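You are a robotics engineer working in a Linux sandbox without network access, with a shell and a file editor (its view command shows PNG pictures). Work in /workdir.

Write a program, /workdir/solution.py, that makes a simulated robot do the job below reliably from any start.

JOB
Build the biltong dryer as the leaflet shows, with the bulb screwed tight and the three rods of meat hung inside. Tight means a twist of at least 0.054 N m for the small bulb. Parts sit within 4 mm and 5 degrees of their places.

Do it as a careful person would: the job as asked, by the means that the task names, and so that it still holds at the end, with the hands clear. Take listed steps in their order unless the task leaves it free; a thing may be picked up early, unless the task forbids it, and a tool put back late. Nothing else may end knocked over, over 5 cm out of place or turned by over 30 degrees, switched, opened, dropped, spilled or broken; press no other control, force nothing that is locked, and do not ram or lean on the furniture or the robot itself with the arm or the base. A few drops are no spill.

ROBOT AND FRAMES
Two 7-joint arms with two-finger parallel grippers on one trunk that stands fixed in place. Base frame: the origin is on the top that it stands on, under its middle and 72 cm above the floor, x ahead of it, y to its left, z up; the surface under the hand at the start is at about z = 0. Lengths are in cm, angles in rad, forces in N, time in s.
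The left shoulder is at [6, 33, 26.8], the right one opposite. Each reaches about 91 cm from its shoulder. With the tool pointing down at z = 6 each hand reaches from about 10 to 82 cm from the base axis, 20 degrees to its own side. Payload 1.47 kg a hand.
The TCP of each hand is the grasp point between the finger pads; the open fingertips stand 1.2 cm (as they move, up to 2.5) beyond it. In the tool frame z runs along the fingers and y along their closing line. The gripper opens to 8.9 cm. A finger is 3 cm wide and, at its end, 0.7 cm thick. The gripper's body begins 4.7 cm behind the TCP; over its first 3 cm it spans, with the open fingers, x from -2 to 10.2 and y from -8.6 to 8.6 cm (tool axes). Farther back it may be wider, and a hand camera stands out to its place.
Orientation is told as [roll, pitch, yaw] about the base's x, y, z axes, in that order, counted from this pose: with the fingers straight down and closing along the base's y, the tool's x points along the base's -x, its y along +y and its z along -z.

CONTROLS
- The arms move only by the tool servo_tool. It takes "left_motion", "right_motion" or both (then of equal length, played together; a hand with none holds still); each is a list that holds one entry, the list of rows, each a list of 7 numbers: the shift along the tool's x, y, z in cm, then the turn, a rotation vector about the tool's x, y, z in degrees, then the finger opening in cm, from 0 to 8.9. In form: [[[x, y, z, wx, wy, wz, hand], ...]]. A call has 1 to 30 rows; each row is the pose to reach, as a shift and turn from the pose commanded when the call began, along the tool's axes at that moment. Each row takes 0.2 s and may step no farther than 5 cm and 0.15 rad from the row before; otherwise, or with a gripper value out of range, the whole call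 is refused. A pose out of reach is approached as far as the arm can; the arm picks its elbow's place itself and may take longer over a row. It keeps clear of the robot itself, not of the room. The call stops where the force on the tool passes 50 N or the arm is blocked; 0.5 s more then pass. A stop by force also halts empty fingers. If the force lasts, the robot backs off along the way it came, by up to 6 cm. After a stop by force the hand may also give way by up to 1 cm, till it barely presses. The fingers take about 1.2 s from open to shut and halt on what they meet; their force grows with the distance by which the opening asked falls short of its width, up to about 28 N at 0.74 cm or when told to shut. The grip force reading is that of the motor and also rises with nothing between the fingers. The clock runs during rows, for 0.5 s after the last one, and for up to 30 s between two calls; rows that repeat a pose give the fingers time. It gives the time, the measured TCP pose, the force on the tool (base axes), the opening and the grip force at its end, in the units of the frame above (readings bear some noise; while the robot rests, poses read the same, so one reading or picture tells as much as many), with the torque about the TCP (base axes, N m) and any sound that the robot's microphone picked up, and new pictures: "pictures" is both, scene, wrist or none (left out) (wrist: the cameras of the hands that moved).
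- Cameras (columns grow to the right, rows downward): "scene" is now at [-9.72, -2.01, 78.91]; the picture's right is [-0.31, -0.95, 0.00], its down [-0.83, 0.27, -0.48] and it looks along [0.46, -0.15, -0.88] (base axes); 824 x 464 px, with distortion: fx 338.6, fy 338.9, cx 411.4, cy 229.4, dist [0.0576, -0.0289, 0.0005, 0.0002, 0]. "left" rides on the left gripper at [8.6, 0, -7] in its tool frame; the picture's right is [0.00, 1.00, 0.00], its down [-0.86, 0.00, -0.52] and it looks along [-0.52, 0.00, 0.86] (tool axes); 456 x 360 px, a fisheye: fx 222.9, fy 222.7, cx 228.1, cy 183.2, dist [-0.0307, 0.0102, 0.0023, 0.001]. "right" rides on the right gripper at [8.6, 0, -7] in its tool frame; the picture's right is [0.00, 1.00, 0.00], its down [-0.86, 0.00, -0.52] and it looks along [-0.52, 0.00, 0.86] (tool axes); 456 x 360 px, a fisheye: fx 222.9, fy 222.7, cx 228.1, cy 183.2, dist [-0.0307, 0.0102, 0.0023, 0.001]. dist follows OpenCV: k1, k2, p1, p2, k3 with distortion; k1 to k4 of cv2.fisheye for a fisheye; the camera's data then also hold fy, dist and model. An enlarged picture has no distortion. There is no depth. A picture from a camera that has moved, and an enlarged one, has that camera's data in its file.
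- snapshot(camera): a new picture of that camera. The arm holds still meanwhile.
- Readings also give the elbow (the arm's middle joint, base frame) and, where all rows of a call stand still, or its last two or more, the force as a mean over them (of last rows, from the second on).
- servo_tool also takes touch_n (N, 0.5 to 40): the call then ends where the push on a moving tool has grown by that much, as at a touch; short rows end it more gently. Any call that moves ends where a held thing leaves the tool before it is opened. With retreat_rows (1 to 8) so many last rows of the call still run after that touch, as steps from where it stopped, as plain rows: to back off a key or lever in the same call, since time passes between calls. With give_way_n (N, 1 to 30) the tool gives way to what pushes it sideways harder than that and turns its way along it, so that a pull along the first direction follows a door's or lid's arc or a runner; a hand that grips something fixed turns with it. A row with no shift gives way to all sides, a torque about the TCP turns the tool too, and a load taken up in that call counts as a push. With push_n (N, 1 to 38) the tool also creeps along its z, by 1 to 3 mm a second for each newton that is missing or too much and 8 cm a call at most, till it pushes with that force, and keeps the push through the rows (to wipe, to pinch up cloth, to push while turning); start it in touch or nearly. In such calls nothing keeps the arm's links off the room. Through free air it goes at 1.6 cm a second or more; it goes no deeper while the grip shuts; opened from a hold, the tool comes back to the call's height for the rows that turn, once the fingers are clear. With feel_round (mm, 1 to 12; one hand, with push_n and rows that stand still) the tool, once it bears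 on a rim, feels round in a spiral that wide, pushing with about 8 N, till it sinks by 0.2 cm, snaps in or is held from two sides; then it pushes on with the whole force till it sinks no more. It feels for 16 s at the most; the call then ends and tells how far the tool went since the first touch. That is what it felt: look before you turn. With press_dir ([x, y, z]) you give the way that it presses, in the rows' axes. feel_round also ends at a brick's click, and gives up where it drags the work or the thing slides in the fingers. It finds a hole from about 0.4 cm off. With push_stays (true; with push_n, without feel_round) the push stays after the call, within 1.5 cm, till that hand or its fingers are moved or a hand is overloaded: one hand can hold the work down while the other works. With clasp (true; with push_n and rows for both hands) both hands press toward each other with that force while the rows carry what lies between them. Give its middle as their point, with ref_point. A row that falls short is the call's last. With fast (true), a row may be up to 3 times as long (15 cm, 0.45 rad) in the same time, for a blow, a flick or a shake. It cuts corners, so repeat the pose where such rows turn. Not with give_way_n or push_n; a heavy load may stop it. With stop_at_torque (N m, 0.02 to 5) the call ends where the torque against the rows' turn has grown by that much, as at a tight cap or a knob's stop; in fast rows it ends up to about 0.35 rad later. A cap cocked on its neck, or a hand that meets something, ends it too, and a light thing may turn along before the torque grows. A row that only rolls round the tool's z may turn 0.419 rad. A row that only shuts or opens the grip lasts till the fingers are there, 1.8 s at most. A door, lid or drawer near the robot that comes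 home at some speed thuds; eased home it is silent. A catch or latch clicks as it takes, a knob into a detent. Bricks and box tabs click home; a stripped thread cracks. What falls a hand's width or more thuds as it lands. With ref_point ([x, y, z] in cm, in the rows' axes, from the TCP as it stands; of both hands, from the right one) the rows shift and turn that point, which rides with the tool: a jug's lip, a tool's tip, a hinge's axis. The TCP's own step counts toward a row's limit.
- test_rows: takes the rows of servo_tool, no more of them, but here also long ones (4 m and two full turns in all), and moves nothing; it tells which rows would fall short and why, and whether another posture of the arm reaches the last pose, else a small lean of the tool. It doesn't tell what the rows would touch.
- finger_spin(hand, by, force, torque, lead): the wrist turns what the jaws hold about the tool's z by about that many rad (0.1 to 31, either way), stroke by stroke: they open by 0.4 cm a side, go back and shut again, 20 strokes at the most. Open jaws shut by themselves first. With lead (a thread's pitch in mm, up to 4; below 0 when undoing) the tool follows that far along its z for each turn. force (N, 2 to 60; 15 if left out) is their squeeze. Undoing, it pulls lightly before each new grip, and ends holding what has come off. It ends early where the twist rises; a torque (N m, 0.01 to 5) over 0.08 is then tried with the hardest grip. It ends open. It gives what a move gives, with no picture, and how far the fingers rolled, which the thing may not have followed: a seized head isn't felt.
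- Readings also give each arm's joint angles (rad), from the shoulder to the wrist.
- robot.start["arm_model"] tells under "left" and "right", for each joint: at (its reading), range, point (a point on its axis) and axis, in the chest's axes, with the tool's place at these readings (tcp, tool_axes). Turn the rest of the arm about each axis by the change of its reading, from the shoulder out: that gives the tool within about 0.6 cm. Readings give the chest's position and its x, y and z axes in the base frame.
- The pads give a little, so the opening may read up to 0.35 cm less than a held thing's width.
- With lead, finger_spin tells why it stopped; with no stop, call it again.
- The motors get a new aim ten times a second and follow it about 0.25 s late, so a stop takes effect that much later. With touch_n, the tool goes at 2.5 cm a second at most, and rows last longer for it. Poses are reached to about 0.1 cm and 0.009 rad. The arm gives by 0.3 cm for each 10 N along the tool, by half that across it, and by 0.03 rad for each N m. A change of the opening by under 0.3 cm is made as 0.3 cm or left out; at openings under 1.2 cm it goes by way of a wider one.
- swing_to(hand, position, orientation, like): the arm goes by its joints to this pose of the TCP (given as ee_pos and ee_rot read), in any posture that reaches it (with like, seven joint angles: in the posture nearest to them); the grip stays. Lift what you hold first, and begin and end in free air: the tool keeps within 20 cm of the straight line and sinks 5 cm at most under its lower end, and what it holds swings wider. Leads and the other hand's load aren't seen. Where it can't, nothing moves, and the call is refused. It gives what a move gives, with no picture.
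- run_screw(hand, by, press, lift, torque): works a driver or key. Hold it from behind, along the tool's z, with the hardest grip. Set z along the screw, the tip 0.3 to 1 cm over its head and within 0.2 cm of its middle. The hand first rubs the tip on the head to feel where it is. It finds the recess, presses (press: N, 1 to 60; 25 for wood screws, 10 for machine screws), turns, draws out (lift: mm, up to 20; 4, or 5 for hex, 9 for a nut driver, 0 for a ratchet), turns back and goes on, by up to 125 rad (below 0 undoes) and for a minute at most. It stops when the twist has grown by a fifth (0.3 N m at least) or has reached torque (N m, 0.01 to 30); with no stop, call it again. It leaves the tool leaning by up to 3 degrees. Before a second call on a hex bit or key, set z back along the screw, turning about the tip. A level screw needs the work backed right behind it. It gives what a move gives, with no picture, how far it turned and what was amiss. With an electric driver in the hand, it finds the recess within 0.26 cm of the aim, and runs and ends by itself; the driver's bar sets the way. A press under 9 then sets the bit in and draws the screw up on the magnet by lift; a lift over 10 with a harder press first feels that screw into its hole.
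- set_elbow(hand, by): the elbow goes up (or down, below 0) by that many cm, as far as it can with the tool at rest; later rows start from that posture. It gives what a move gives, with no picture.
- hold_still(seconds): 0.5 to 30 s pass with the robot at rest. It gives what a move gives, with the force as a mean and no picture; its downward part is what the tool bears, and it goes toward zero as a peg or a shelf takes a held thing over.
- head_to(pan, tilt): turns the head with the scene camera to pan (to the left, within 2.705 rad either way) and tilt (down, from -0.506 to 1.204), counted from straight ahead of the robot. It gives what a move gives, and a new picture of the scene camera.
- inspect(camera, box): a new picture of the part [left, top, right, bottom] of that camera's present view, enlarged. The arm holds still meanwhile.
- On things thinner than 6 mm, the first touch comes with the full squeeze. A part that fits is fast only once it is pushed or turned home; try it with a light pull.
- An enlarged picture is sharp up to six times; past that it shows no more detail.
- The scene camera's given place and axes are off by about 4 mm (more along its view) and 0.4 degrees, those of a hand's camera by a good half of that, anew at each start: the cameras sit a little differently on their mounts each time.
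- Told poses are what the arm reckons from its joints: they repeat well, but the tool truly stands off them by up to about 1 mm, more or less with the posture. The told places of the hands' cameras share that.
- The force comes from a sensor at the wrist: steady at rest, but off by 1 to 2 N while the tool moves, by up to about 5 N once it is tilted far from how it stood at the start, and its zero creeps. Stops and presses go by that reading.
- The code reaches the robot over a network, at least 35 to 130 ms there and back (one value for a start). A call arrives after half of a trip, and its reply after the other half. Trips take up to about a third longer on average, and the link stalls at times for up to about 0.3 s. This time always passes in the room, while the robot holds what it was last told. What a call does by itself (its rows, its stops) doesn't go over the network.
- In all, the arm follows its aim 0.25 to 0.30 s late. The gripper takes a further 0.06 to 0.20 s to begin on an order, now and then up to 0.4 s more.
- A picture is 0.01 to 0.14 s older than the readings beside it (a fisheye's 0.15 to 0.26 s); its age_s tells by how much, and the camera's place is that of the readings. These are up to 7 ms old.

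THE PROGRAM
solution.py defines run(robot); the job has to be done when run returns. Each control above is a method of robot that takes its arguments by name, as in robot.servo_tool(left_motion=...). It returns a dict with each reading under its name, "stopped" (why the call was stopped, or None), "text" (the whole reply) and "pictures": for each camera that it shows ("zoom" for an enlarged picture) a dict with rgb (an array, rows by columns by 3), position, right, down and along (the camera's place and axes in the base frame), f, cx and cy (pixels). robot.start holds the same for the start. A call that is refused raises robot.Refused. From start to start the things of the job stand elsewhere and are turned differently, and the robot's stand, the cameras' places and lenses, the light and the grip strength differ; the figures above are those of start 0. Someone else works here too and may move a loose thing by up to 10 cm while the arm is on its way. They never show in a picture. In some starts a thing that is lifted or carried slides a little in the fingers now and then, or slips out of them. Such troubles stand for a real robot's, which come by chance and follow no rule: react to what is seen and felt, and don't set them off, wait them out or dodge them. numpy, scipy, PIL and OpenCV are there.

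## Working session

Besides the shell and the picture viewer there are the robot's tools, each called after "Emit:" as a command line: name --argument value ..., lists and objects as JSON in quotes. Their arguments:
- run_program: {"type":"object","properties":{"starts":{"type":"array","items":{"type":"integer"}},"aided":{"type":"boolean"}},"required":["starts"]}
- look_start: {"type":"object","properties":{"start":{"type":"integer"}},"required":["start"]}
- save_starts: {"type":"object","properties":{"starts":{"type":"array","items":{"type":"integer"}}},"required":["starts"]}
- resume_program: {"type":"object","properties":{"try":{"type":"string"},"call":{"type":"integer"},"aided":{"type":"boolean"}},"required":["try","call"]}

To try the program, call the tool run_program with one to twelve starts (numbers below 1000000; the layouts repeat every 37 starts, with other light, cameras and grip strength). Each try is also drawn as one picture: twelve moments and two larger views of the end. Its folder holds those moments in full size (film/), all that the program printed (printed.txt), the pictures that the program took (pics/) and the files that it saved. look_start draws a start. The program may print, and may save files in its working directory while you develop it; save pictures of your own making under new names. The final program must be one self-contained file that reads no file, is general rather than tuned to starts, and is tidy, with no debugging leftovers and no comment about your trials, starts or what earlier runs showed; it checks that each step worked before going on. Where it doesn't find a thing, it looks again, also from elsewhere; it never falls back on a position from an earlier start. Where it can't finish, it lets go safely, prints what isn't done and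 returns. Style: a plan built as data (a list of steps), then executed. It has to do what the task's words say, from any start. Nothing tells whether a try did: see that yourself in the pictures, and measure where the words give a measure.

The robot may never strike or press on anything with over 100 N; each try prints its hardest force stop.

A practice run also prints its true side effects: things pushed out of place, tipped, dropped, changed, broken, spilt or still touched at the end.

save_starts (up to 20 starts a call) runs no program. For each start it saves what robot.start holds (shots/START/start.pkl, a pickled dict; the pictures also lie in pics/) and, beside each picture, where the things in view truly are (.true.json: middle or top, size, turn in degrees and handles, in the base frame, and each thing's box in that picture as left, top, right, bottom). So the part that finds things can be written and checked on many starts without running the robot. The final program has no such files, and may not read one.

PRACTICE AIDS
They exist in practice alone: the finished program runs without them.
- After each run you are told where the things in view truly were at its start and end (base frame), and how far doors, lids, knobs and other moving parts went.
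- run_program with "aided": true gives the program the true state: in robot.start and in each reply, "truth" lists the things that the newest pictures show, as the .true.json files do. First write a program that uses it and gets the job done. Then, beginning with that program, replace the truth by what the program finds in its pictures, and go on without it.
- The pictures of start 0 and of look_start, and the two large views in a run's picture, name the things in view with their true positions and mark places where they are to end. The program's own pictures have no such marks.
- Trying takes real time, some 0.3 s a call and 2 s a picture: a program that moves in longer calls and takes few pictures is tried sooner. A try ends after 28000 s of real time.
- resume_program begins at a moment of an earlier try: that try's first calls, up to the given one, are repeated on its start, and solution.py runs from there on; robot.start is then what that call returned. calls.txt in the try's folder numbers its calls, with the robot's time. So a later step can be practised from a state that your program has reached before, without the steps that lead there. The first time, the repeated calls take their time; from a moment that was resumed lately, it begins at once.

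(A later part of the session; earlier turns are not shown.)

View /workdir/pics/a.png

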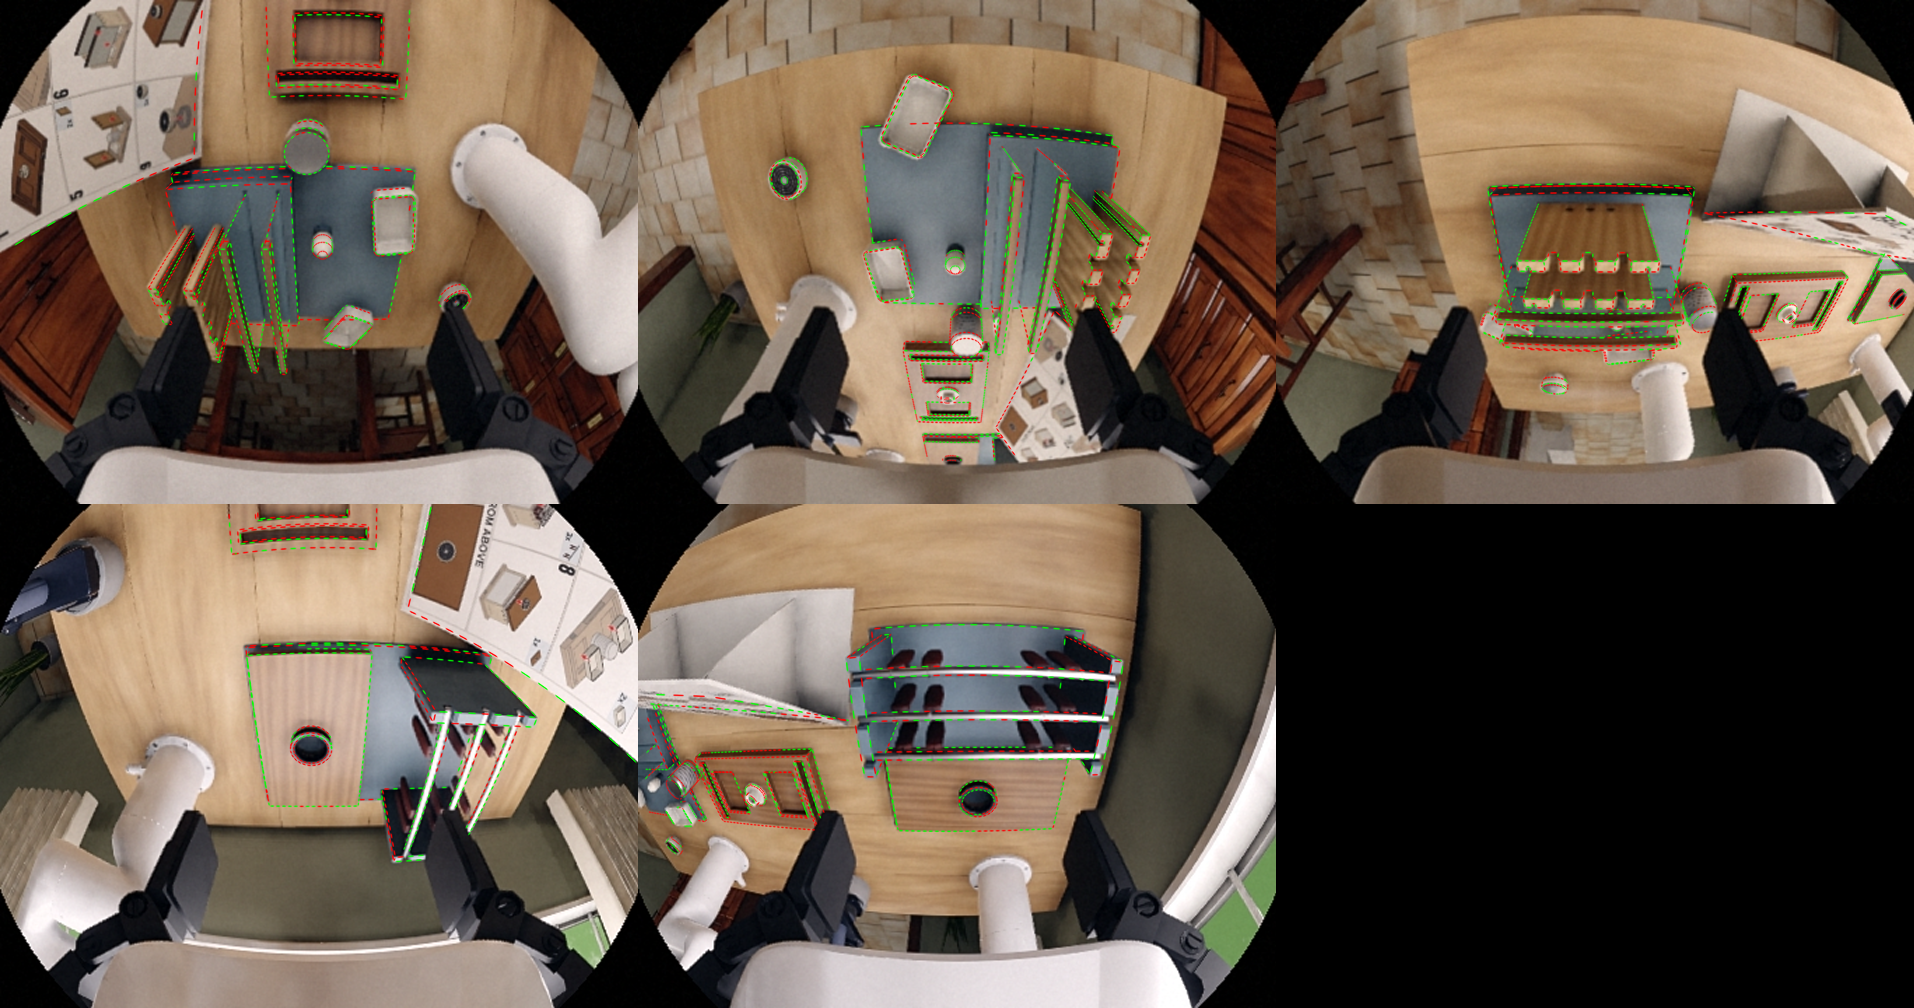

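```bash
cd /workdir && ls && ls src dev && wc -l src/* dev/* && cat src/00_head.py src/10_poses.py src/20_shapes.py src/25_gripper.py
```

```text
__pycache__
dev
pics
runs
shots
solution.py
src
start0
tab.py
tab.txt
dev:
basic.py
eng.py
hand0.py
io_.py
kit0.py
mont.py
probe_data.py
rect.py
rectv.py
refine.py
spy.py
t1.py
t2.py
t3.py
t4.py
t5.py
t6.py
where.py
x.sh
y.sh

src:
00_head.py
10_poses.py
20_shapes.py
25_gripper.py
27_kit.py
30_seeing.py
40_hand.py
45_kinds.py
50_bench.py
   20 src/00_head.py
   80 src/10_poses.py
  131 src/20_shapes.py
   54 src/25_gripper.py
  153 src/27_kit.py
  269 src/30_seeing.py
  133 src/40_hand.py
   49 src/45_kinds.py
  154 src/50_bench.py
   49 dev/basic.py
   52 dev/eng.py
   84 dev/hand0.py
    9 dev/io_.py
   75 dev/kit0.py
   12 dev/mont.py
    8 dev/probe_data.py
   17 dev/rect.py
   22 dev/rectv.py
   44 dev/refine.py
   24 dev/spy.py
   20 dev/t1.py
   11 dev/t2.py
   19 dev/t3.py
   18 dev/t4.py
   21 dev/t5.py
   12 dev/t6.py
    1 dev/where.py
    3 dev/x.sh
    3 dev/y.sh
 1547 total
"""Builds the biltong dryer. Lengths are in cm, angles in rad, forces in N."""
import copy
import functools
import itertools
import math
from dataclasses import dataclass

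import cv2
import numpy as np
from scipy import ndimage
from scipy.spatial import ConvexHull
from scipy.spatial.transform import Rotation

PI = math.pi
ROW_TURN = 0.14
OPEN = 8.9
PIXEL_ORIGIN = 0.25
FAINT_EDGE = 3.0

CLEAR_EDGE = 14.0
# ---------------------------------------------------------------- poses

def make_pose(position=(0, 0, 0), rotation=None):
    pose = np.eye(4)
    pose[:3, 3] = position
    if rotation is not None:
        pose[:3, :3] = rotation
    return pose


def shift(x=0.0, y=0.0, z=0.0):
    return make_pose((x, y, z))


def turn(x=0.0, y=0.0, z=0.0):
    return make_pose(rotation=Rotation.from_rotvec((x, y, z)).as_matrix())


def inverse(pose):
    return make_pose(-pose[:3, :3].T @ pose[:3, 3], pose[:3, :3].T)


def apply(pose, points):
    return np.asarray(points, float) @ pose[:3, :3].T + pose[:3, 3]


def rotvec(pose):
    return Rotation.from_matrix(pose[:3, :3]).as_rotvec()


def nudged(pose, change):
    """The pose shifted by change[:3] and turned by change[3:], in its own axes."""
    return pose @ shift(*change[:3]) @ turn(*change[3:])


def difference(start, end):
    """The change that nudges start into end."""
    relative = inverse(start) @ end
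    return np.r_[relative[:3, 3], rotvec(relative)]


def heading(pose):
    return math.atan2(pose[1, 0] - pose[0, 1], pose[0, 0] + pose[1, 1])


def tilt(pose):
    return math.acos(np.clip(pose[2, 2], -1, 1))


def upright(pose):
    return shift(*pose[:3, 3]) @ turn(z=heading(pose))


def wrap(angle):
    return (angle + PI) % (2 * PI) - PI


def unit(vectors):
    vectors = np.asarray(vectors, float)
    return vectors / np.maximum(np.linalg.norm(vectors, axis=-1, keepdims=True), 1e-9)


def distance(a, b):
    return float(np.linalg.norm(a[:3, 3] - b[:3, 3]))


DOWN = make_pose(rotation=np.diag([-1.0, 1.0, -1.0]))


def tool_pose(position, yaw=0.0, lean=0.0):
    """Fingers down, turned by yaw, then leant about the closing line (above 0 the camera's side rises)."""
    return shift(*position) @ turn(z=yaw) @ turn(y=lean) @ DOWN


def straight(start, end, step):
    """Poses along the straight way from start to end, at most step cm apart."""
    change = difference(start, end)
    count = max(1, math.ceil(max(np.linalg.norm(change[:3]) / step, np.linalg.norm(change[3:]) / ROW_TURN)))
    return [nudged(start, change * (k + 1) / count) for k in range(count)]

# ---------------------------------------------------------------- shapes

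SIDEWAYS, INWARD = (1, 0), (-1, 1)
WOOD, GREY, BLUE = (-0.5, -0.06), (-0.1, 0.06), (0.0, 0.4)


class Solid:
    """A convex lump, for hiding edges and for keeping clear."""

    def __init__(self, corners, glass=False):
        self.glass = glass
        hull = ConvexHull(np.asarray(corners, float))
        self.planes = np.unique(hull.equations.round(5), axis=0)
        self.corners = hull.points[hull.vertices]
        self.facets = hull.points[hull.simplices]
        self.middle = (hull.min_bound + hull.max_bound) / 2
        self.radius = float(np.linalg.norm(hull.points - self.middle, axis=1).max())

    def gap(self, points):
        return (points @ self.planes[:, :3].T + self.planes[:, 3]).max(axis=-1)

    def hides(self, points, eye):
        at_points = points @ self.planes[:, :3].T + self.planes[:, 3] + 0.02
        at_eye = self.planes[:, :3] @ eye + self.planes[:, 3] + 0.02
        slope = at_eye - at_points
        crossing = -at_points / np.where(np.abs(slope) < 1e-9, 1e-9, slope)
        enters = np.where(slope < 0, crossing, 0).max(axis=1)
        leaves = np.where(slope >= 0, crossing, 1).min(axis=1)
        return (np.maximum(enters, 0) < np.minimum(leaves, 1)) & (at_eye.max() > 0)

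    def skin(self, spacing=1.0):
        points = []
        for a, b, c in self.facets:
            count = math.ceil(max(map(np.linalg.norm, (b - a, c - a, c - b))) / (0.6 * spacing))
            steps = np.array([(i, j) for i in range(count + 1) for j in range(count + 1 - i)]) / count
            points.append(a + steps @ np.array([b - a, c - a]))
        points = np.vstack([self.corners] + points)
        return points[np.unique((points / spacing).round(), axis=0, return_index=True)[1]]


def rectangle(half_x, half_y, z, x=0.0, y=0.0, corner=0.0):
    """The corners of a level rectangle, anticlockwise, rounded off if asked."""
    points = []
    for quarter, (side_x, side_y) in enumerate(((1, 1), (-1, 1), (-1, -1), (1, -1))):
        for angle in (quarter + np.linspace(0, 1, 4 if corner else 1)) * PI / 2:
            points.append((x + side_x * (half_x - corner) + corner * math.cos(angle),
                           y + side_y * (half_y - corner) + corner * math.sin(angle), z))
    return points


def circle(radius, z, count=24):
    return [(radius * math.cos(a), radius * math.sin(a), z) for a in np.arange(count) * 2 * PI / count]


def block(half_x, half_y, low, high, x=0.0, y=0.0, glass=False):
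    return Solid(rectangle(half_x, half_y, low, x, y) + rectangle(half_x, half_y, high, x, y), glass)


class Shape:
    """A part's edges in short pieces, its round surfaces and its solids, in the part's own axes."""

    def __init__(self, piece=0.8):
        self.piece = piece
        self.pieces = np.zeros((0, 9))
        self.cones = []
        self.solids = []
        self.patches = []

    def cut(self, start, end):
        count = max(1, round(np.linalg.norm(np.subtract(end, start)) / self.piece))
        half = np.subtract(end, start) / count / 2
        return np.array([np.r_[start + half * (2 * k + 1), half] for k in range(count)])

    def line(self, start, end, facing=(0, 0, 0)):
        """An edge; with facing, it shows only from that side."""
        self.pieces = np.vstack([self.pieces, [np.r_[row, unit(facing)] for row in self.cut(start, end)]])

    def loop(self, points, facing=None):
        """A closed edge; facing is (outward, upward) for a level, anticlockwise one."""
        for start, end in zip(points, points[1:] + points[:1]):
            outward = unit(np.cross(np.subtract(end, start), (0, 0, 1)))
            self.line(start, end, facing[0] * outward + (0, 0, facing[1]) if facing else (0, 0, 0))

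    def ring(self, radius, z, facing=None):
        self.loop(circle(radius * 1.008, z, 24 if radius > 1 else 12), facing)

    def box(self, half_x, half_y, low, high, x=0.0, y=0.0):
        lower, upper = rectangle(half_x, half_y, low, x, y), rectangle(half_x, half_y, high, x, y)
        self.loop(lower, SIDEWAYS)
        self.loop(upper)
        for start, end in zip(lower, upper):
            self.line(start, end)
        self.solids.append(Solid(lower + upper))

    def lathe(self, *profile, frame=np.eye(4)):
        """A convex round body about the frame's z, from (radius, z) pairs."""
        self.cones += [(frame, *pair) for pair in zip(profile, profile[1:])]
        self.solids.append(Solid(apply(frame, [point for radius, z in profile for point in circle(radius, z, 20)])))

    def paint(self, tint, points):
        """Points of the upper side whose colour lies in that range from warm to cool."""
        self.patches += [(tint, point) for point in points]

    def include(self, other, pose):
        pieces = (other.pieces.reshape(-1, 3) @ pose[:3, :3].T).reshape(-1, 9)
        self.pieces = np.vstack([self.pieces, pieces + np.r_[pose[:3, 3], np.zeros(6)]])
        self.cones += [(pose @ frame, *ends) for frame, *ends in other.cones]
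        self.patches += [(tint, apply(pose, point)) for tint, point in other.patches]
        self.solids += [Solid(apply(pose, solid.corners), solid.glass) for solid in other.solids]

    def edges(self, eye):
        """Middles and half spans of the pieces and outlines that face an eye."""
        facing = self.pieces[:, 6:]
        shows = ((unit(eye - self.pieces[:, :3]) * facing).sum(axis=1) > 0.12) | ~facing.any(axis=1)
        found = [self.pieces[shows, :6]]
        for frame, (r0, z0), (r1, z1) in self.cones:
            x, y, z = apply(inverse(frame), eye)
            cosine = (r0 + (r1 - r0) * (z - z0) / (z1 - z0)) / max(math.hypot(x, y), 1e-6)
            for side in (-1, 1) if abs(cosine) < 1 else ():
                spoke = frame @ turn(z=math.atan2(y, x) + side * math.acos(cosine))
                found.append(self.cut(*apply(spoke, [(r0, 0, z0), (r1, 0, z1)])))
        found = np.vstack(found)
        return found[:, :3], found[:, 3:]

    def skin(self):
        return np.vstack([solid.skin() for solid in self.solids])

    def corners(self):
        return np.vstack([solid.corners for solid in self.solids])

def prism(half_x, outline):
    """A solid from an outline in y and z."""
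    return Solid([(x, y, z) for x in (-half_x, half_x) for y, z in outline])


def finger_reach(opening):
    """How far the fingertips stand beyond the TCP."""
    return math.sqrt(5.5 ** 2 - (opening / 2 - 0.9) ** 2) - 3.0


@functools.cache
def gripper_solids(opening):
    """The two pads, then the rest of the hand, in the tool's axes."""
    pad, tip = opening / 2, finger_reach(opening)
    solids = [prism(1.55, [(side * (pad + y), tip + z) for y, z in ((0, 0), (0.7, 0), (0.8, -3.8), (0, -3.8))])
              for side in (-1, 1)]
    for side in (-1, 1):
        rib = ((0.7, -0.6), (1.2, -1.3), (1.8, -3.7), (3.3, -5.8), (0.7, -5.8))
        elbow = ((pad + 0.5, tip - 4.2), (pad + 3.3, tip - 5.8), (pad + 4.1, tip - 7.6), (4.0, -10.0), (1.5, -7.6))
        solids += [prism(0.8, [(side * (pad + y), tip + z) for y, z in rib]), prism(1.5, [(side * y, z) for y, z in elbow])]
    solids.append(Solid(rectangle(2.2, 3.5, -4.7) + rectangle(2.6, 5.5, -8) + rectangle(3.8, 5.5, -15, corner=2)))
    solids.append(block(1.15, 1.5, -11.9, -8.1, x=-4.55))
    solids.append(block(1.6, 1.6, -9.6, -5.6, x=9.0))
    solids.append(block(3.5, 1.6, -13, -9, x=6.5))
    solids.append(Solid(circle(5, -15, 12) + circle(5.5, -28, 12)))
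    return solids


@functools.cache
def gripper_skin(opening):
    solids = gripper_solids(opening)
    return np.vstack([solid.skin(0.5) for solid in solids[:3] + solids[4:5]] + [solid.skin(1.2) for solid in solids[3:]])


def clearance(points, poses, obstacles, enough=3.0):
    """The least gap between points that ride through the poses and the obstacles, up to enough."""
    least = enough
    for pose in poses:
        moved = apply(pose, points)
        low, high = moved.min(axis=0), moved.max(axis=0)
        for place, solid, bounds in obstacles:
            if (bounds[0] - least < high).all() and (bounds[1] + least > low).all():
                near = moved[((moved > bounds[0] - least) & (moved < bounds[1] + least)).all(axis=1)]
                if len(near):
                    least = min(least, solid.gap(apply(place, near)).min())
        if least < 0:
            break
    return least


def as_obstacles(placed):
    corners = [apply(pose, solid.corners) for pose, solid in placed]
    return [(inverse(pose), solid, (points.min(axis=0), points.max(axis=0))) for (pose, solid), points in zip(placed, corners)]
```

```bash
cd /workdir && cat src/27_kit.py src/30_seeing.py
```

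```text
# ---------------------------------------------------------------- the kit's parts, each standing on z = 0

MAT = 0.7
DECK = 2.4
POCKET_Y, SLOT_Y, GROOVE, NOTCH = 6.8, 11.51, 5.5, 3.2
BOARD_TOP, NOTCH_DEPTH = 14.8, 1.4


def base_shape():
    shape = Shape(1.0)
    shape.box(7.58, 13.4, 0.1, DECK)
    shape.solids = [block(7.58, 13.4, 0, DECK - 0.25)]
    for side in (-1, 1):
        for y, half_x, half_y in ((POCKET_Y, 4.575, 2.875), (SLOT_Y, 6.55, 0.635)):
            shape.loop(rectangle(half_x + 0.2, half_y + 0.2, DECK, y=side * y))
            shape.loop(rectangle(half_x, half_y, DECK - 0.22, y=side * y), INWARD)
    shape.lathe((2.22, DECK), (2.22, 2.8), (2.08, 3.0))
    shape.lathe((1.3, 3.0), (1.3, 4.4))
    for radius, z, facing in ((2.22, DECK, SIDEWAYS), (2.22, 2.8, None), (1.3, 4.4, None), (0.84, 4.4, None)):
        shape.ring(radius, z, facing)
    shape.paint(WOOD, rectangle(6, 2, DECK))
    shape.paint(GREY, circle(1.6, DECK + 0.6, 4))
    return shape


def bulb_shape():
    shape = Shape(0.4)
    shape.lathe((0.25, 0), (0.68, 0.3), (0.68, 1.35))
    shape.lathe((0.88, 1.35), (1.28, 2.05), (1.28, 3.85), (0.63, 4.9))
    for radius, z, facing in ((1.28, 2.05, SIDEWAYS), (1.28, 3.85, None), (0.63, 4.9, None)):
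        shape.ring(radius, z, facing)
    shape.paint(GREY, circle(0.7, 4.0, 4))
    return shape


def guard_shape():
    shape = Shape(0.7)
    shape.lathe((2.57, 0), (2.57, 6.1), (2.28, 6.6))
    for radius, z, facing in ((2.57, 0.1, SIDEWAYS), (2.57, 1.2, SIDEWAYS), (2.57, 5.62, SIDEWAYS), (2.28, 6.6, None)):
        shape.ring(radius, z, facing)
    shape.paint(GREY, circle(1.5, 6.6, 6))
    return shape


def dish_shape():
    shape = Shape(0.8)
    shape.loop(rectangle(4.5, 2.8, 0.4, corner=0.78), SIDEWAYS)
    shape.loop(rectangle(4.5, 2.8, 2.6, corner=0.78))
    shape.loop(rectangle(4.3, 2.6, 2.6, corner=0.58))
    shape.paint(GREY, rectangle(3.5, 1.8, 2.6) + rectangle(1.2, 1.8, 2.6))
    shape.solids = [block(4.3, 2.6, 0, 0.2)]
    for side in (-1, 1):
        shape.solids += [block(4.2, 0.1, 0, 2.6, y=side * 2.7), block(0.1, 2.5, 0, 2.6, x=side * 4.4)]
    return shape


def board_shape():
    """Its grooves face -x."""
    shape, top, seat = Shape(0.7), BOARD_TOP, BOARD_TOP - NOTCH_DEPTH
    for side in (-1, 1):
        inner, near, far, end = (side * y for y in (NOTCH + 0.74, GROOVE - 0.185, GROOVE + 0.185, 6.48))
        shape.loop([(0.6, inner, top), (0.6, end, top), (-0.6, end, top), (-0.6, far, top), (-0.06, far, top),
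                    (-0.06, near, top), (-0.6, near, top), (-0.6, inner, top)])
        shape.loop(rectangle(0.6, NOTCH / 2 - 0.74, top, y=side * NOTCH / 2))
        shape.solids += [block(0.6, NOTCH / 2 - 0.74, seat, top, y=side * NOTCH / 2),
                         block(0.6, abs(end - inner) / 2, seat, top, y=(end + inner) / 2)]
        for y in (near, far):
            shape.line((-0.6, y, 0), (-0.6, y, top), (-1, 0, 0))
        x = side * 0.6
        for y in (-6.48, 6.48):
            shape.line((x, y, 0), (x, y, top))
        for y in (-NOTCH, 0, NOTCH):
            notch = [(x, y + across, z) for across, z in ((-0.74, top), (-0.46, top - 0.45), (-0.46, seat),
                                                          (0.46, seat), (0.46, top - 0.45), (0.74, top))]
            for start, stop in zip(notch, notch[1:]):
                shape.line(start, stop, (side, 0, 0))
    shape.loop(rectangle(0.6, 6.48, 0), SIDEWAYS)
    shape.solids.append(block(0.6, 6.48, 0, seat))
    shape.paint(WOOD, [(0, y, top) for y in (-4.8, -1.6, 1.6, 4.8)])
    return shape


def pane_shape():
    shape = Shape(1.0)
    shape.box(0.4, 10.82, 12.05, 13.4)
    for side in (-1, 1):
        shape.line((0, side * 11.35, 0), (0, side * 11.35, 13.4))
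    shape.line((0, -11.35, 0), (0, 11.35, 0), (0, 0, 1))
    shape.paint(WOOD, [(0, y, 13.4) for y in (-9, -3, 3, 9)])
    shape.solids.append(block(0.15, 11.35, 0, 13.4, glass=True))
    return shape


ROD_AXIS = 9.6


def rod_shape():
    shape, frame = Shape(1.0), shift(z=ROD_AXIS) @ turn(x=PI / 2)
    shape.lathe((0.4, -12), (0.4, 12), frame=frame)
    for side in (-1, 1):
        shape.loop(list(apply(frame, circle(0.4, side * 12, 6))))
        shape.solids += [block(0.45, 0.95, 0, 8.0, y=side * y) for y in (5.3, 8.4)]
    shape.paint(GREY, [(0, y, ROD_AXIS) for y in (-9, -3, 3, 9)])
    return shape


def lid_shape():
    shape = Shape(1.0)
    shape.box(7.4, 13.0, 0, 1.6)
    shape.lathe((2.75, 1.6), (2.75, 3.2))
    for radius, z, facing in ((2.75, 1.6, SIDEWAYS), (2.75, 3.2, None), (2.33, 3.2, None)):
        shape.ring(radius, z, facing)
    shape.paint(WOOD, rectangle(6, 11, 1.6) + rectangle(5, 4, 1.6))
    shape.paint((-0.1, 0.4), circle(2.2, 3.2, 8))
    return shape


def fan_shape():
    shape = Shape(0.7)
    shape.lathe((2.15, 0), (2.15, 1.35))
    shape.lathe((2.79, 1.35), (2.79, 2.85), (2.6, 3.0))
    for radius, z, facing in ((2.79, 1.35, SIDEWAYS), (2.79, 2.85, None), (2.4, 3.0, None), (0.57, 3.0, None)):
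        shape.ring(radius, z, facing)
    shape.paint((-0.1, 0.15), circle(1.5, 3.0, 6))
    return shape


def rack_shape():
    shape = Shape(1.5)
    shape.box(16.3, 13.8, 0, MAT)
    shape.box(8.4, 12.7, MAT, 3.1, x=7.9)
    shape.solids.append(block(1.2, 1.2, MAT, 2.1, x=-4.4, y=-4.0))
    shape.paint(BLUE, rectangle(6, 12, MAT, x=-8) + rectangle(2, 6, MAT, x=-8) + rectangle(5, 10, 3.1, x=8))
    return shape


def stand_shape():
    shape = Shape(1.5)
    shape.box(16.1, 13.4, 0, MAT)
    for side in (-1, 1):
        shape.box(6.0, 0.6, MAT, 14.2, x=9.2, y=side * SLOT_Y)
    shape.paint(BLUE, rectangle(2.1, SLOT_Y, 14.2, x=9.2) + rectangle(5, 1.5, MAT, x=9.2) + rectangle(6, 9, MAT, x=-4))
    return shape


def leaflet_shape():
    shape = Shape(2.0)
    face = [(-9.6, 21, 0.2), (-9.6, -21, 0.2), (3.8, -21, 26.5), (3.8, 21, 26.5)]
    shape.loop(face)
    shape.paint(GREY, [(z / 2 - 9.6, y, z) for z in (2, 13, 24) for y in range(-19, 20, 4)])
    shape.solids.append(Solid(face + rectangle(9.65, 21, 0)))
    return shape
# ---------------------------------------------------------------- fitting shapes to pictures

NEAR = (0.12, 0.08, 0.05, 0.03, 0.0, 0.0)
WIDE = (0.6, 0.45, 0.3, 0.2) + NEAR
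FIXED = (0,) * 6


class Estimate:
    """A pose that a fit may adjust. Spread is its doubt along and about its own axes; 0 holds an axis fixed."""

    def __init__(self, pose, spread=FIXED):
        self.pose = pose
        self.doubt(spread)

    def doubt(self, spread):
        self.prior, self.spread = self.pose, np.array(spread, float)


class Body(Estimate):
    def __init__(self, shape, pose, spread=FIXED):
        super().__init__(pose, spread)
        self.shape = shape

    def placed(self):
        return [(self.pose, solid) for solid in self.shape.solids]


class Picture:
    """The camera's true pose is the told one, corrected by its mount and by the slack of this one standpoint."""

    def __init__(self, data, mount, slack=None, screens=()):
        self.data, self.mount, self.screens = data, mount, list(screens)
        self.slack = slack or Estimate(np.eye(4))
        axes = Rotation.from_matrix(np.array([data['right'], data['down'], data['along']]).T).as_matrix()
        self.told = make_pose(data['position'], axes)
        self.rgb = np.asarray(data['rgb'], np.float32)
        self.smoothed = {}

    @property
    def pose(self):
        return self.told @ self.mount.pose @ self.slack.pose

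    def pixels(self, local):
        """Pixels of points in the camera's axes."""
        data, depth = self.data, np.maximum(local[..., 2], 1e-3)
        x, y = local[..., 0] / depth, local[..., 1] / depth
        if data.get('model') == 'fisheye':
            radius = np.maximum(np.hypot(x, y), 1e-9)
            angle = np.arctan(radius)
            scale = angle * np.polyval(np.r_[data['dist'][::-1], 1], angle ** 2) / radius
            x, y = x * scale, y * scale
        elif data.get('model') == 'radial':
            k1, k2, p1, p2, k3 = data['dist']
            square = np.minimum(x * x + y * y, 2.5)
            scale = np.polyval([k3, k2, k1, 1], square)
            x, y = (x * scale + 2 * p1 * x * y + p2 * (square + 2 * x * x),
                    y * scale + 2 * p2 * x * y + p1 * (square + 2 * y * y))
        return np.stack([data['f'] * x + data['cx'], data.get('fy', data['f']) * y + data['cy']], axis=-1) - PIXEL_ORIGIN

    def project(self, points):
        return self.pixels(apply(inverse(self.pose), points))

    def within(self, pixels, margin=3):
        rows, columns = self.rgb.shape[:2]
        inside = ((pixels > margin) & (pixels < (columns - margin, rows - margin))).all(axis=-1)
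        if self.data.get('model') == 'fisheye':
            inside &= np.linalg.norm(pixels - (self.data['cx'], self.data['cy']), axis=-1) < 0.49 * columns
        return inside

    def shows(self, points, solids=()):
        eye = self.pose[:3, 3]
        seen, rays = self.within(self.project(points)), unit(points - eye)
        for pose, solid in itertools.chain(self.screens, solids):
            index, middle = np.flatnonzero(seen), apply(pose, solid.middle) - eye
            near = index[(rays[index] @ middle) ** 2 > middle @ middle - solid.radius ** 2]
            if len(near) and not solid.glass:
                back = inverse(pose)
                seen[near] = ~solid.hides(apply(back, points[near]), apply(back, eye))
        return seen

    def sample(self, pixels, blur=0.6):
        blur = round(blur * 2) / 2
        if blur not in self.smoothed:
            self.smoothed[blur] = cv2.GaussianBlur(self.rgb, (0, 0), blur)
        grid = pixels.reshape(len(pixels), -1, 2).astype(np.float32)
        values = cv2.remap(self.smoothed[blur], grid, None, cv2.INTER_LINEAR, borderMode=cv2.BORDER_REPLICATE)
        return values.reshape(*pixels.shape[:-1], 3)


class Trace:
    """The edge pieces of one body in one picture, and how they move across themselves with the poses."""

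    def __init__(self, body, picture, solids):
        self.body, self.picture = body, picture
        to_camera = inverse(picture.pose) @ body.pose
        middles, halves = body.shape.edges(inverse(to_camera)[:3, 3])
        span = picture.project(apply(body.pose, middles + halves)) - picture.project(apply(body.pose, middles - halves))
        keep = picture.shows(apply(body.pose, middles), solids) & (np.linalg.norm(span, axis=1) > 1.2)
        self.points, self.span = middles[keep], span[keep]
        local = apply(to_camera, self.points)
        self.pixels = picture.pixels(local)
        self.normal = unit(self.span[:, ::-1] * (1, -1))
        slope = np.stack([((picture.pixels(local + step) - self.pixels) * self.normal).sum(axis=1)
                          for step in np.eye(3) * 1e-3], axis=1) / 1e-3
        own = slope @ to_camera[:3, :3]
        self.by_body = np.hstack([own, np.cross(self.points, own)])
        self.by_camera = -np.hstack([slope, np.cross(local, slope)])
        self.scale = np.linalg.norm(slope, axis=1)
        self.noise = np.hypot(0.35, 0.025 * self.scale)

    def profiles(self, reach, step):
        """Offsets across the pieces (px) and the picture's edge strength there, from 0 to 1."""
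        count = math.ceil(reach / step) + 2
        offsets = np.arange(-count, count + 1) * step
        along = np.linspace(-0.4, 0.4, 7)[None, None, :, None] * self.span[:, None, None, :]
        across = offsets[None, :, None, None] * self.normal[:, None, None, :]
        colour = self.picture.sample(self.pixels[:, None, None, :] + across + along, max(0.6, 0.7 * step)).mean(axis=2)
        change = np.linalg.norm(colour[:, 2:] - colour[:, :-2], axis=2) / (2 * step) * max(1.0, step)
        change *= 160 / (colour[:, 1:-1].mean(axis=2) + 60)
        return offsets[1:-1], change ** 2 / (change ** 2 + FAINT_EDGE ** 2) * (0.75 + 0.25 * change / (change + 25))

    def match(self, reach):
        """For each piece the offset (px) of the likeliest edge within about reach cm, and its strength."""
        width = np.maximum(reach * self.scale, 2 * self.noise)
        step = max(0.5, float(np.median(width)) / 8)
        offsets, strength = self.profiles(2 * float(np.percentile(width, 80)), step)
        before, at, after = strength[:, :-2], strength[:, 1:-1], strength[:, 2:]
        peak = (at >= before) & (at > after)
        place = offsets[1:-1] + step * 0.5 * (before - after) / np.minimum(before - 2 * at + after, -1e-9)
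        best = np.argmax(peak * at * np.exp(-0.5 * (np.where(peak, place, 0) / width[:, None]) ** 2), axis=1)
        rows = np.arange(len(best))
        return np.where(peak, place, 0)[rows, best], (peak * at)[rows, best], width


def traces(bodies, pictures, scenery=()):
    solids = [entry for body in (*bodies, *scenery) for entry in body.placed()]
    found = [Trace(body, picture, solids) for body in bodies for picture in pictures]
    return [trace for trace in found if len(trace.points)]


def adjust(bodies, pictures, scenery=(), reaches=NEAR):
    """Moves every free estimate so that the bodies' edges lie on the pictures' edges."""
    free = {id(e): e for e in (*bodies, *(p.mount for p in pictures), *(p.slack for p in pictures)) if e.spread.any()}
    column = {key: 6 * k for k, key in enumerate(free)}
    if not free:
        return
    stiffness = np.concatenate([1 / np.maximum(e.spread, 1e-6) ** 2 for e in free.values()])
    for reach in reaches:
        slopes, offsets, strengths, widths, noises = [], [], [], [], []
        for trace in traces(bodies, pictures, scenery):
            slope = np.zeros((len(trace.points), len(stiffness)))
            for estimate, part in ((trace.body, trace.by_body), (trace.picture.mount, trace.by_camera),
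                                   (trace.picture.slack, trace.by_camera)):
                if id(estimate) in column:
                    slope[:, column[id(estimate)]:column[id(estimate)] + 6] = part
            for store, value in zip((slopes, offsets, strengths, widths, noises), (slope, *trace.match(reach), trace.noise)):
                store.append(value)
        if not slopes:
            return
        slope = np.vstack(slopes)
        offset, strength, width, noise = map(np.concatenate, (offsets, strengths, widths, noises))
        pull = np.concatenate([difference(e.pose, e.prior) for e in free.values()])
        change = np.zeros(len(stiffness))
        for tight in (1.0, 0.7, 0.5, 0.5):
            miss = (offset - slope @ change) / np.maximum(width * tight, noise)
            weight = strength / (1 + miss ** 2 / 2) ** 2 / (2 * noise) ** 2
            change = np.linalg.solve(slope.T @ (slope * weight[:, None]) + np.diag(stiffness),
                                     slope.T @ (weight * offset) + stiffness * pull)
        for key, estimate in free.items():
            estimate.pose = nudged(estimate.pose, change[column[key]:column[key] + 6])


def support(body, pictures, scenery=()):
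    """The share of the body's edge pieces in view that lie on an edge, and their number."""
    hits = []
    for trace in traces([body], pictures, scenery):
        offset, strength, _ = trace.match(0.0)
        hits += list((np.abs(offset) < 1.6 * trace.noise) & (strength > 0.35))
    return (float(np.mean(hits)) if hits else 0.0), len(hits)


def likely_changes(found, slopes, spans, count):
    """The changes within the spans that put most pieces on edges, best first."""
    steps = 8 if np.count_nonzero(spans) > 2 else 16
    axes = [np.linspace(-span, span, 2 * steps + 1) if span else [0.0] for span in spans]
    grid = np.stack(np.meshgrid(*axes, indexing='ij'), axis=-1)
    score = np.zeros(grid.shape[:-1])
    for trace, slope in zip(found, slopes):
        travel = np.abs(slope) @ spans
        step = max(0.7, float(np.median(travel)) / steps / 3)
        offsets, strength = trace.profiles(min(float(travel.max()), 60 * step), step)
        strength = ndimage.uniform_filter1d(ndimage.maximum_filter1d(strength, 3, axis=1), 3, axis=1)
        index = np.clip(np.rint((grid.astype(np.float32) @ slope.T.astype(np.float32) - offsets[0]) / step), 0, len(offsets) - 1)
        score += strength[np.arange(len(slope)), index.astype(int)].sum(axis=-1)
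    peaks = np.flatnonzero(score == ndimage.maximum_filter(score, 3))
    return grid.reshape(-1, 6)[peaks[np.argsort(-score.ravel()[peaks])[:count]]]


def locate(body, pictures, spans, scenery=(), tries=3):
    """Searches round the body's pose, up to the spans along its own axes, and fits it. Returns its support."""
    spans, start = np.array(spans, float), body.pose
    found = traces([body], pictures, scenery)
    changes = [np.zeros(6)]
    if found and spans.any():
        changes += list(likely_changes(found, [trace.by_body for trace in found], spans, tries))
    results = []
    for change in changes:
        body.pose = nudged(start, change)
        adjust([body], pictures, scenery)
        share, pieces = support(body, pictures, scenery)
        results.append((share * pieces / (pieces + 12), body.pose))
    share, body.pose = max(results, key=lambda result: result[0])
    return share



class TopView:
    """The pictures laid on the level z: their colours, and their edges as strength and twice the direction."""

    def __init__(self, pictures, xs, ys, z):
        points = np.stack(np.broadcast_arrays(xs[:, None], ys[None, :], z), axis=-1)
        self.layers, self.views, edges = [], np.full(points.shape[:2], 0.5), 0j
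        for picture in pictures:
            rays = picture.pose[:3, 3] - points
            seen = unit(rays)[..., 2] > 0.55
            seen[seen] = picture.shows(points[seen])
            if seen.any():
                per_cell = picture.data['f'] * (xs[1] - xs[0]) / np.median(np.linalg.norm(rays[seen], axis=1))
                colour = picture.sample(picture.project(points), max(0.6, 0.4 * per_cell))
                along_x, along_y = np.gradient(colour, axis=(0, 1))
                change = ((along_y - 1j * along_x) ** 2).sum(axis=2) * (160 / (colour.mean(axis=2) + 60)) ** 2
                edges = edges + seen * change / (np.abs(change) + CLEAR_EDGE ** 2)
                self.layers.append((seen, (colour[..., 2] - colour[..., 0]) / (colour[..., 2] + colour[..., 0] + 10)))
                self.views += seen
        self.edges = (edges / self.views).astype(np.complex64)

    def tinted(self, tint):
        inside = sum(seen * np.clip(0.5 + np.minimum(cool - tint[0], tint[1] - cool) / 0.06, 0, 1) for seen, cool in self.layers)
        return (inside / self.views).astype(np.float32)


def search(shape, pictures, area, floor, turns, count):
    """Scores and poses at which the shape's upper side fits the pictures best. It repeats so often in a full turn."""
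    middles, halves = shape.edges(np.array([0, 0, 1e4]))
    level = np.abs(halves[:, 2]) < 1e-6
    middles, directions = middles[level], unit(halves[level, :2]) @ (1, 1j)
    radius = np.linalg.norm(shape.corners[:, :2], axis=1).max()
    cell = 0.3 if radius < 8 else 0.5
    rim = math.ceil(radius / cell) + 1
    xs, ys = (np.arange(low - rim * cell, high + rim * cell, cell) for low, high in area)
    rows, columns = len(xs) - 2 * rim, len(ys) - 2 * rim
    view = functools.cache(lambda z: TopView(pictures, xs, ys, floor + z))
    tinted = functools.cache(lambda z, tint: view(z).tinted(tint))

    def under(field, point, spin):
        place = complex(*point[:2]) * spin / cell
        return field[rim + round(place.real):, rim + round(place.imag):][:rows, :columns]

    best, best_yaw = np.zeros((rows, columns)), np.zeros((rows, columns))
    for yaw in np.arange(0, 2 * PI / turns, 1.5 * cell / radius) if turns else [0.0]:
        spin = np.exp(1j * yaw)
        edges = sum(under(view(round(2 * point[2]) / 2).edges, point, spin) * complex(direction * spin).conjugate() ** 2
                    for point, direction in zip(middles, directions)).real / len(middles)
        colours = sum(under(tinted(round(point[2]), tint), point, spin) for tint, point in shape.patches) / len(shape.patches)
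        best_yaw[edges * colours > best] = yaw
        best = np.maximum(best, edges * colours)
    peaks = np.argwhere((best == ndimage.maximum_filter(best, 7)) & (best > 0))
    peaks = sorted(peaks, key=lambda peak: -best[tuple(peak)])[:count]
    return [(best[i, j], shift(xs[rim + i], ys[rim + j], floor) @ turn(z=best_yaw[i, j])) for i, j in peaks]
```

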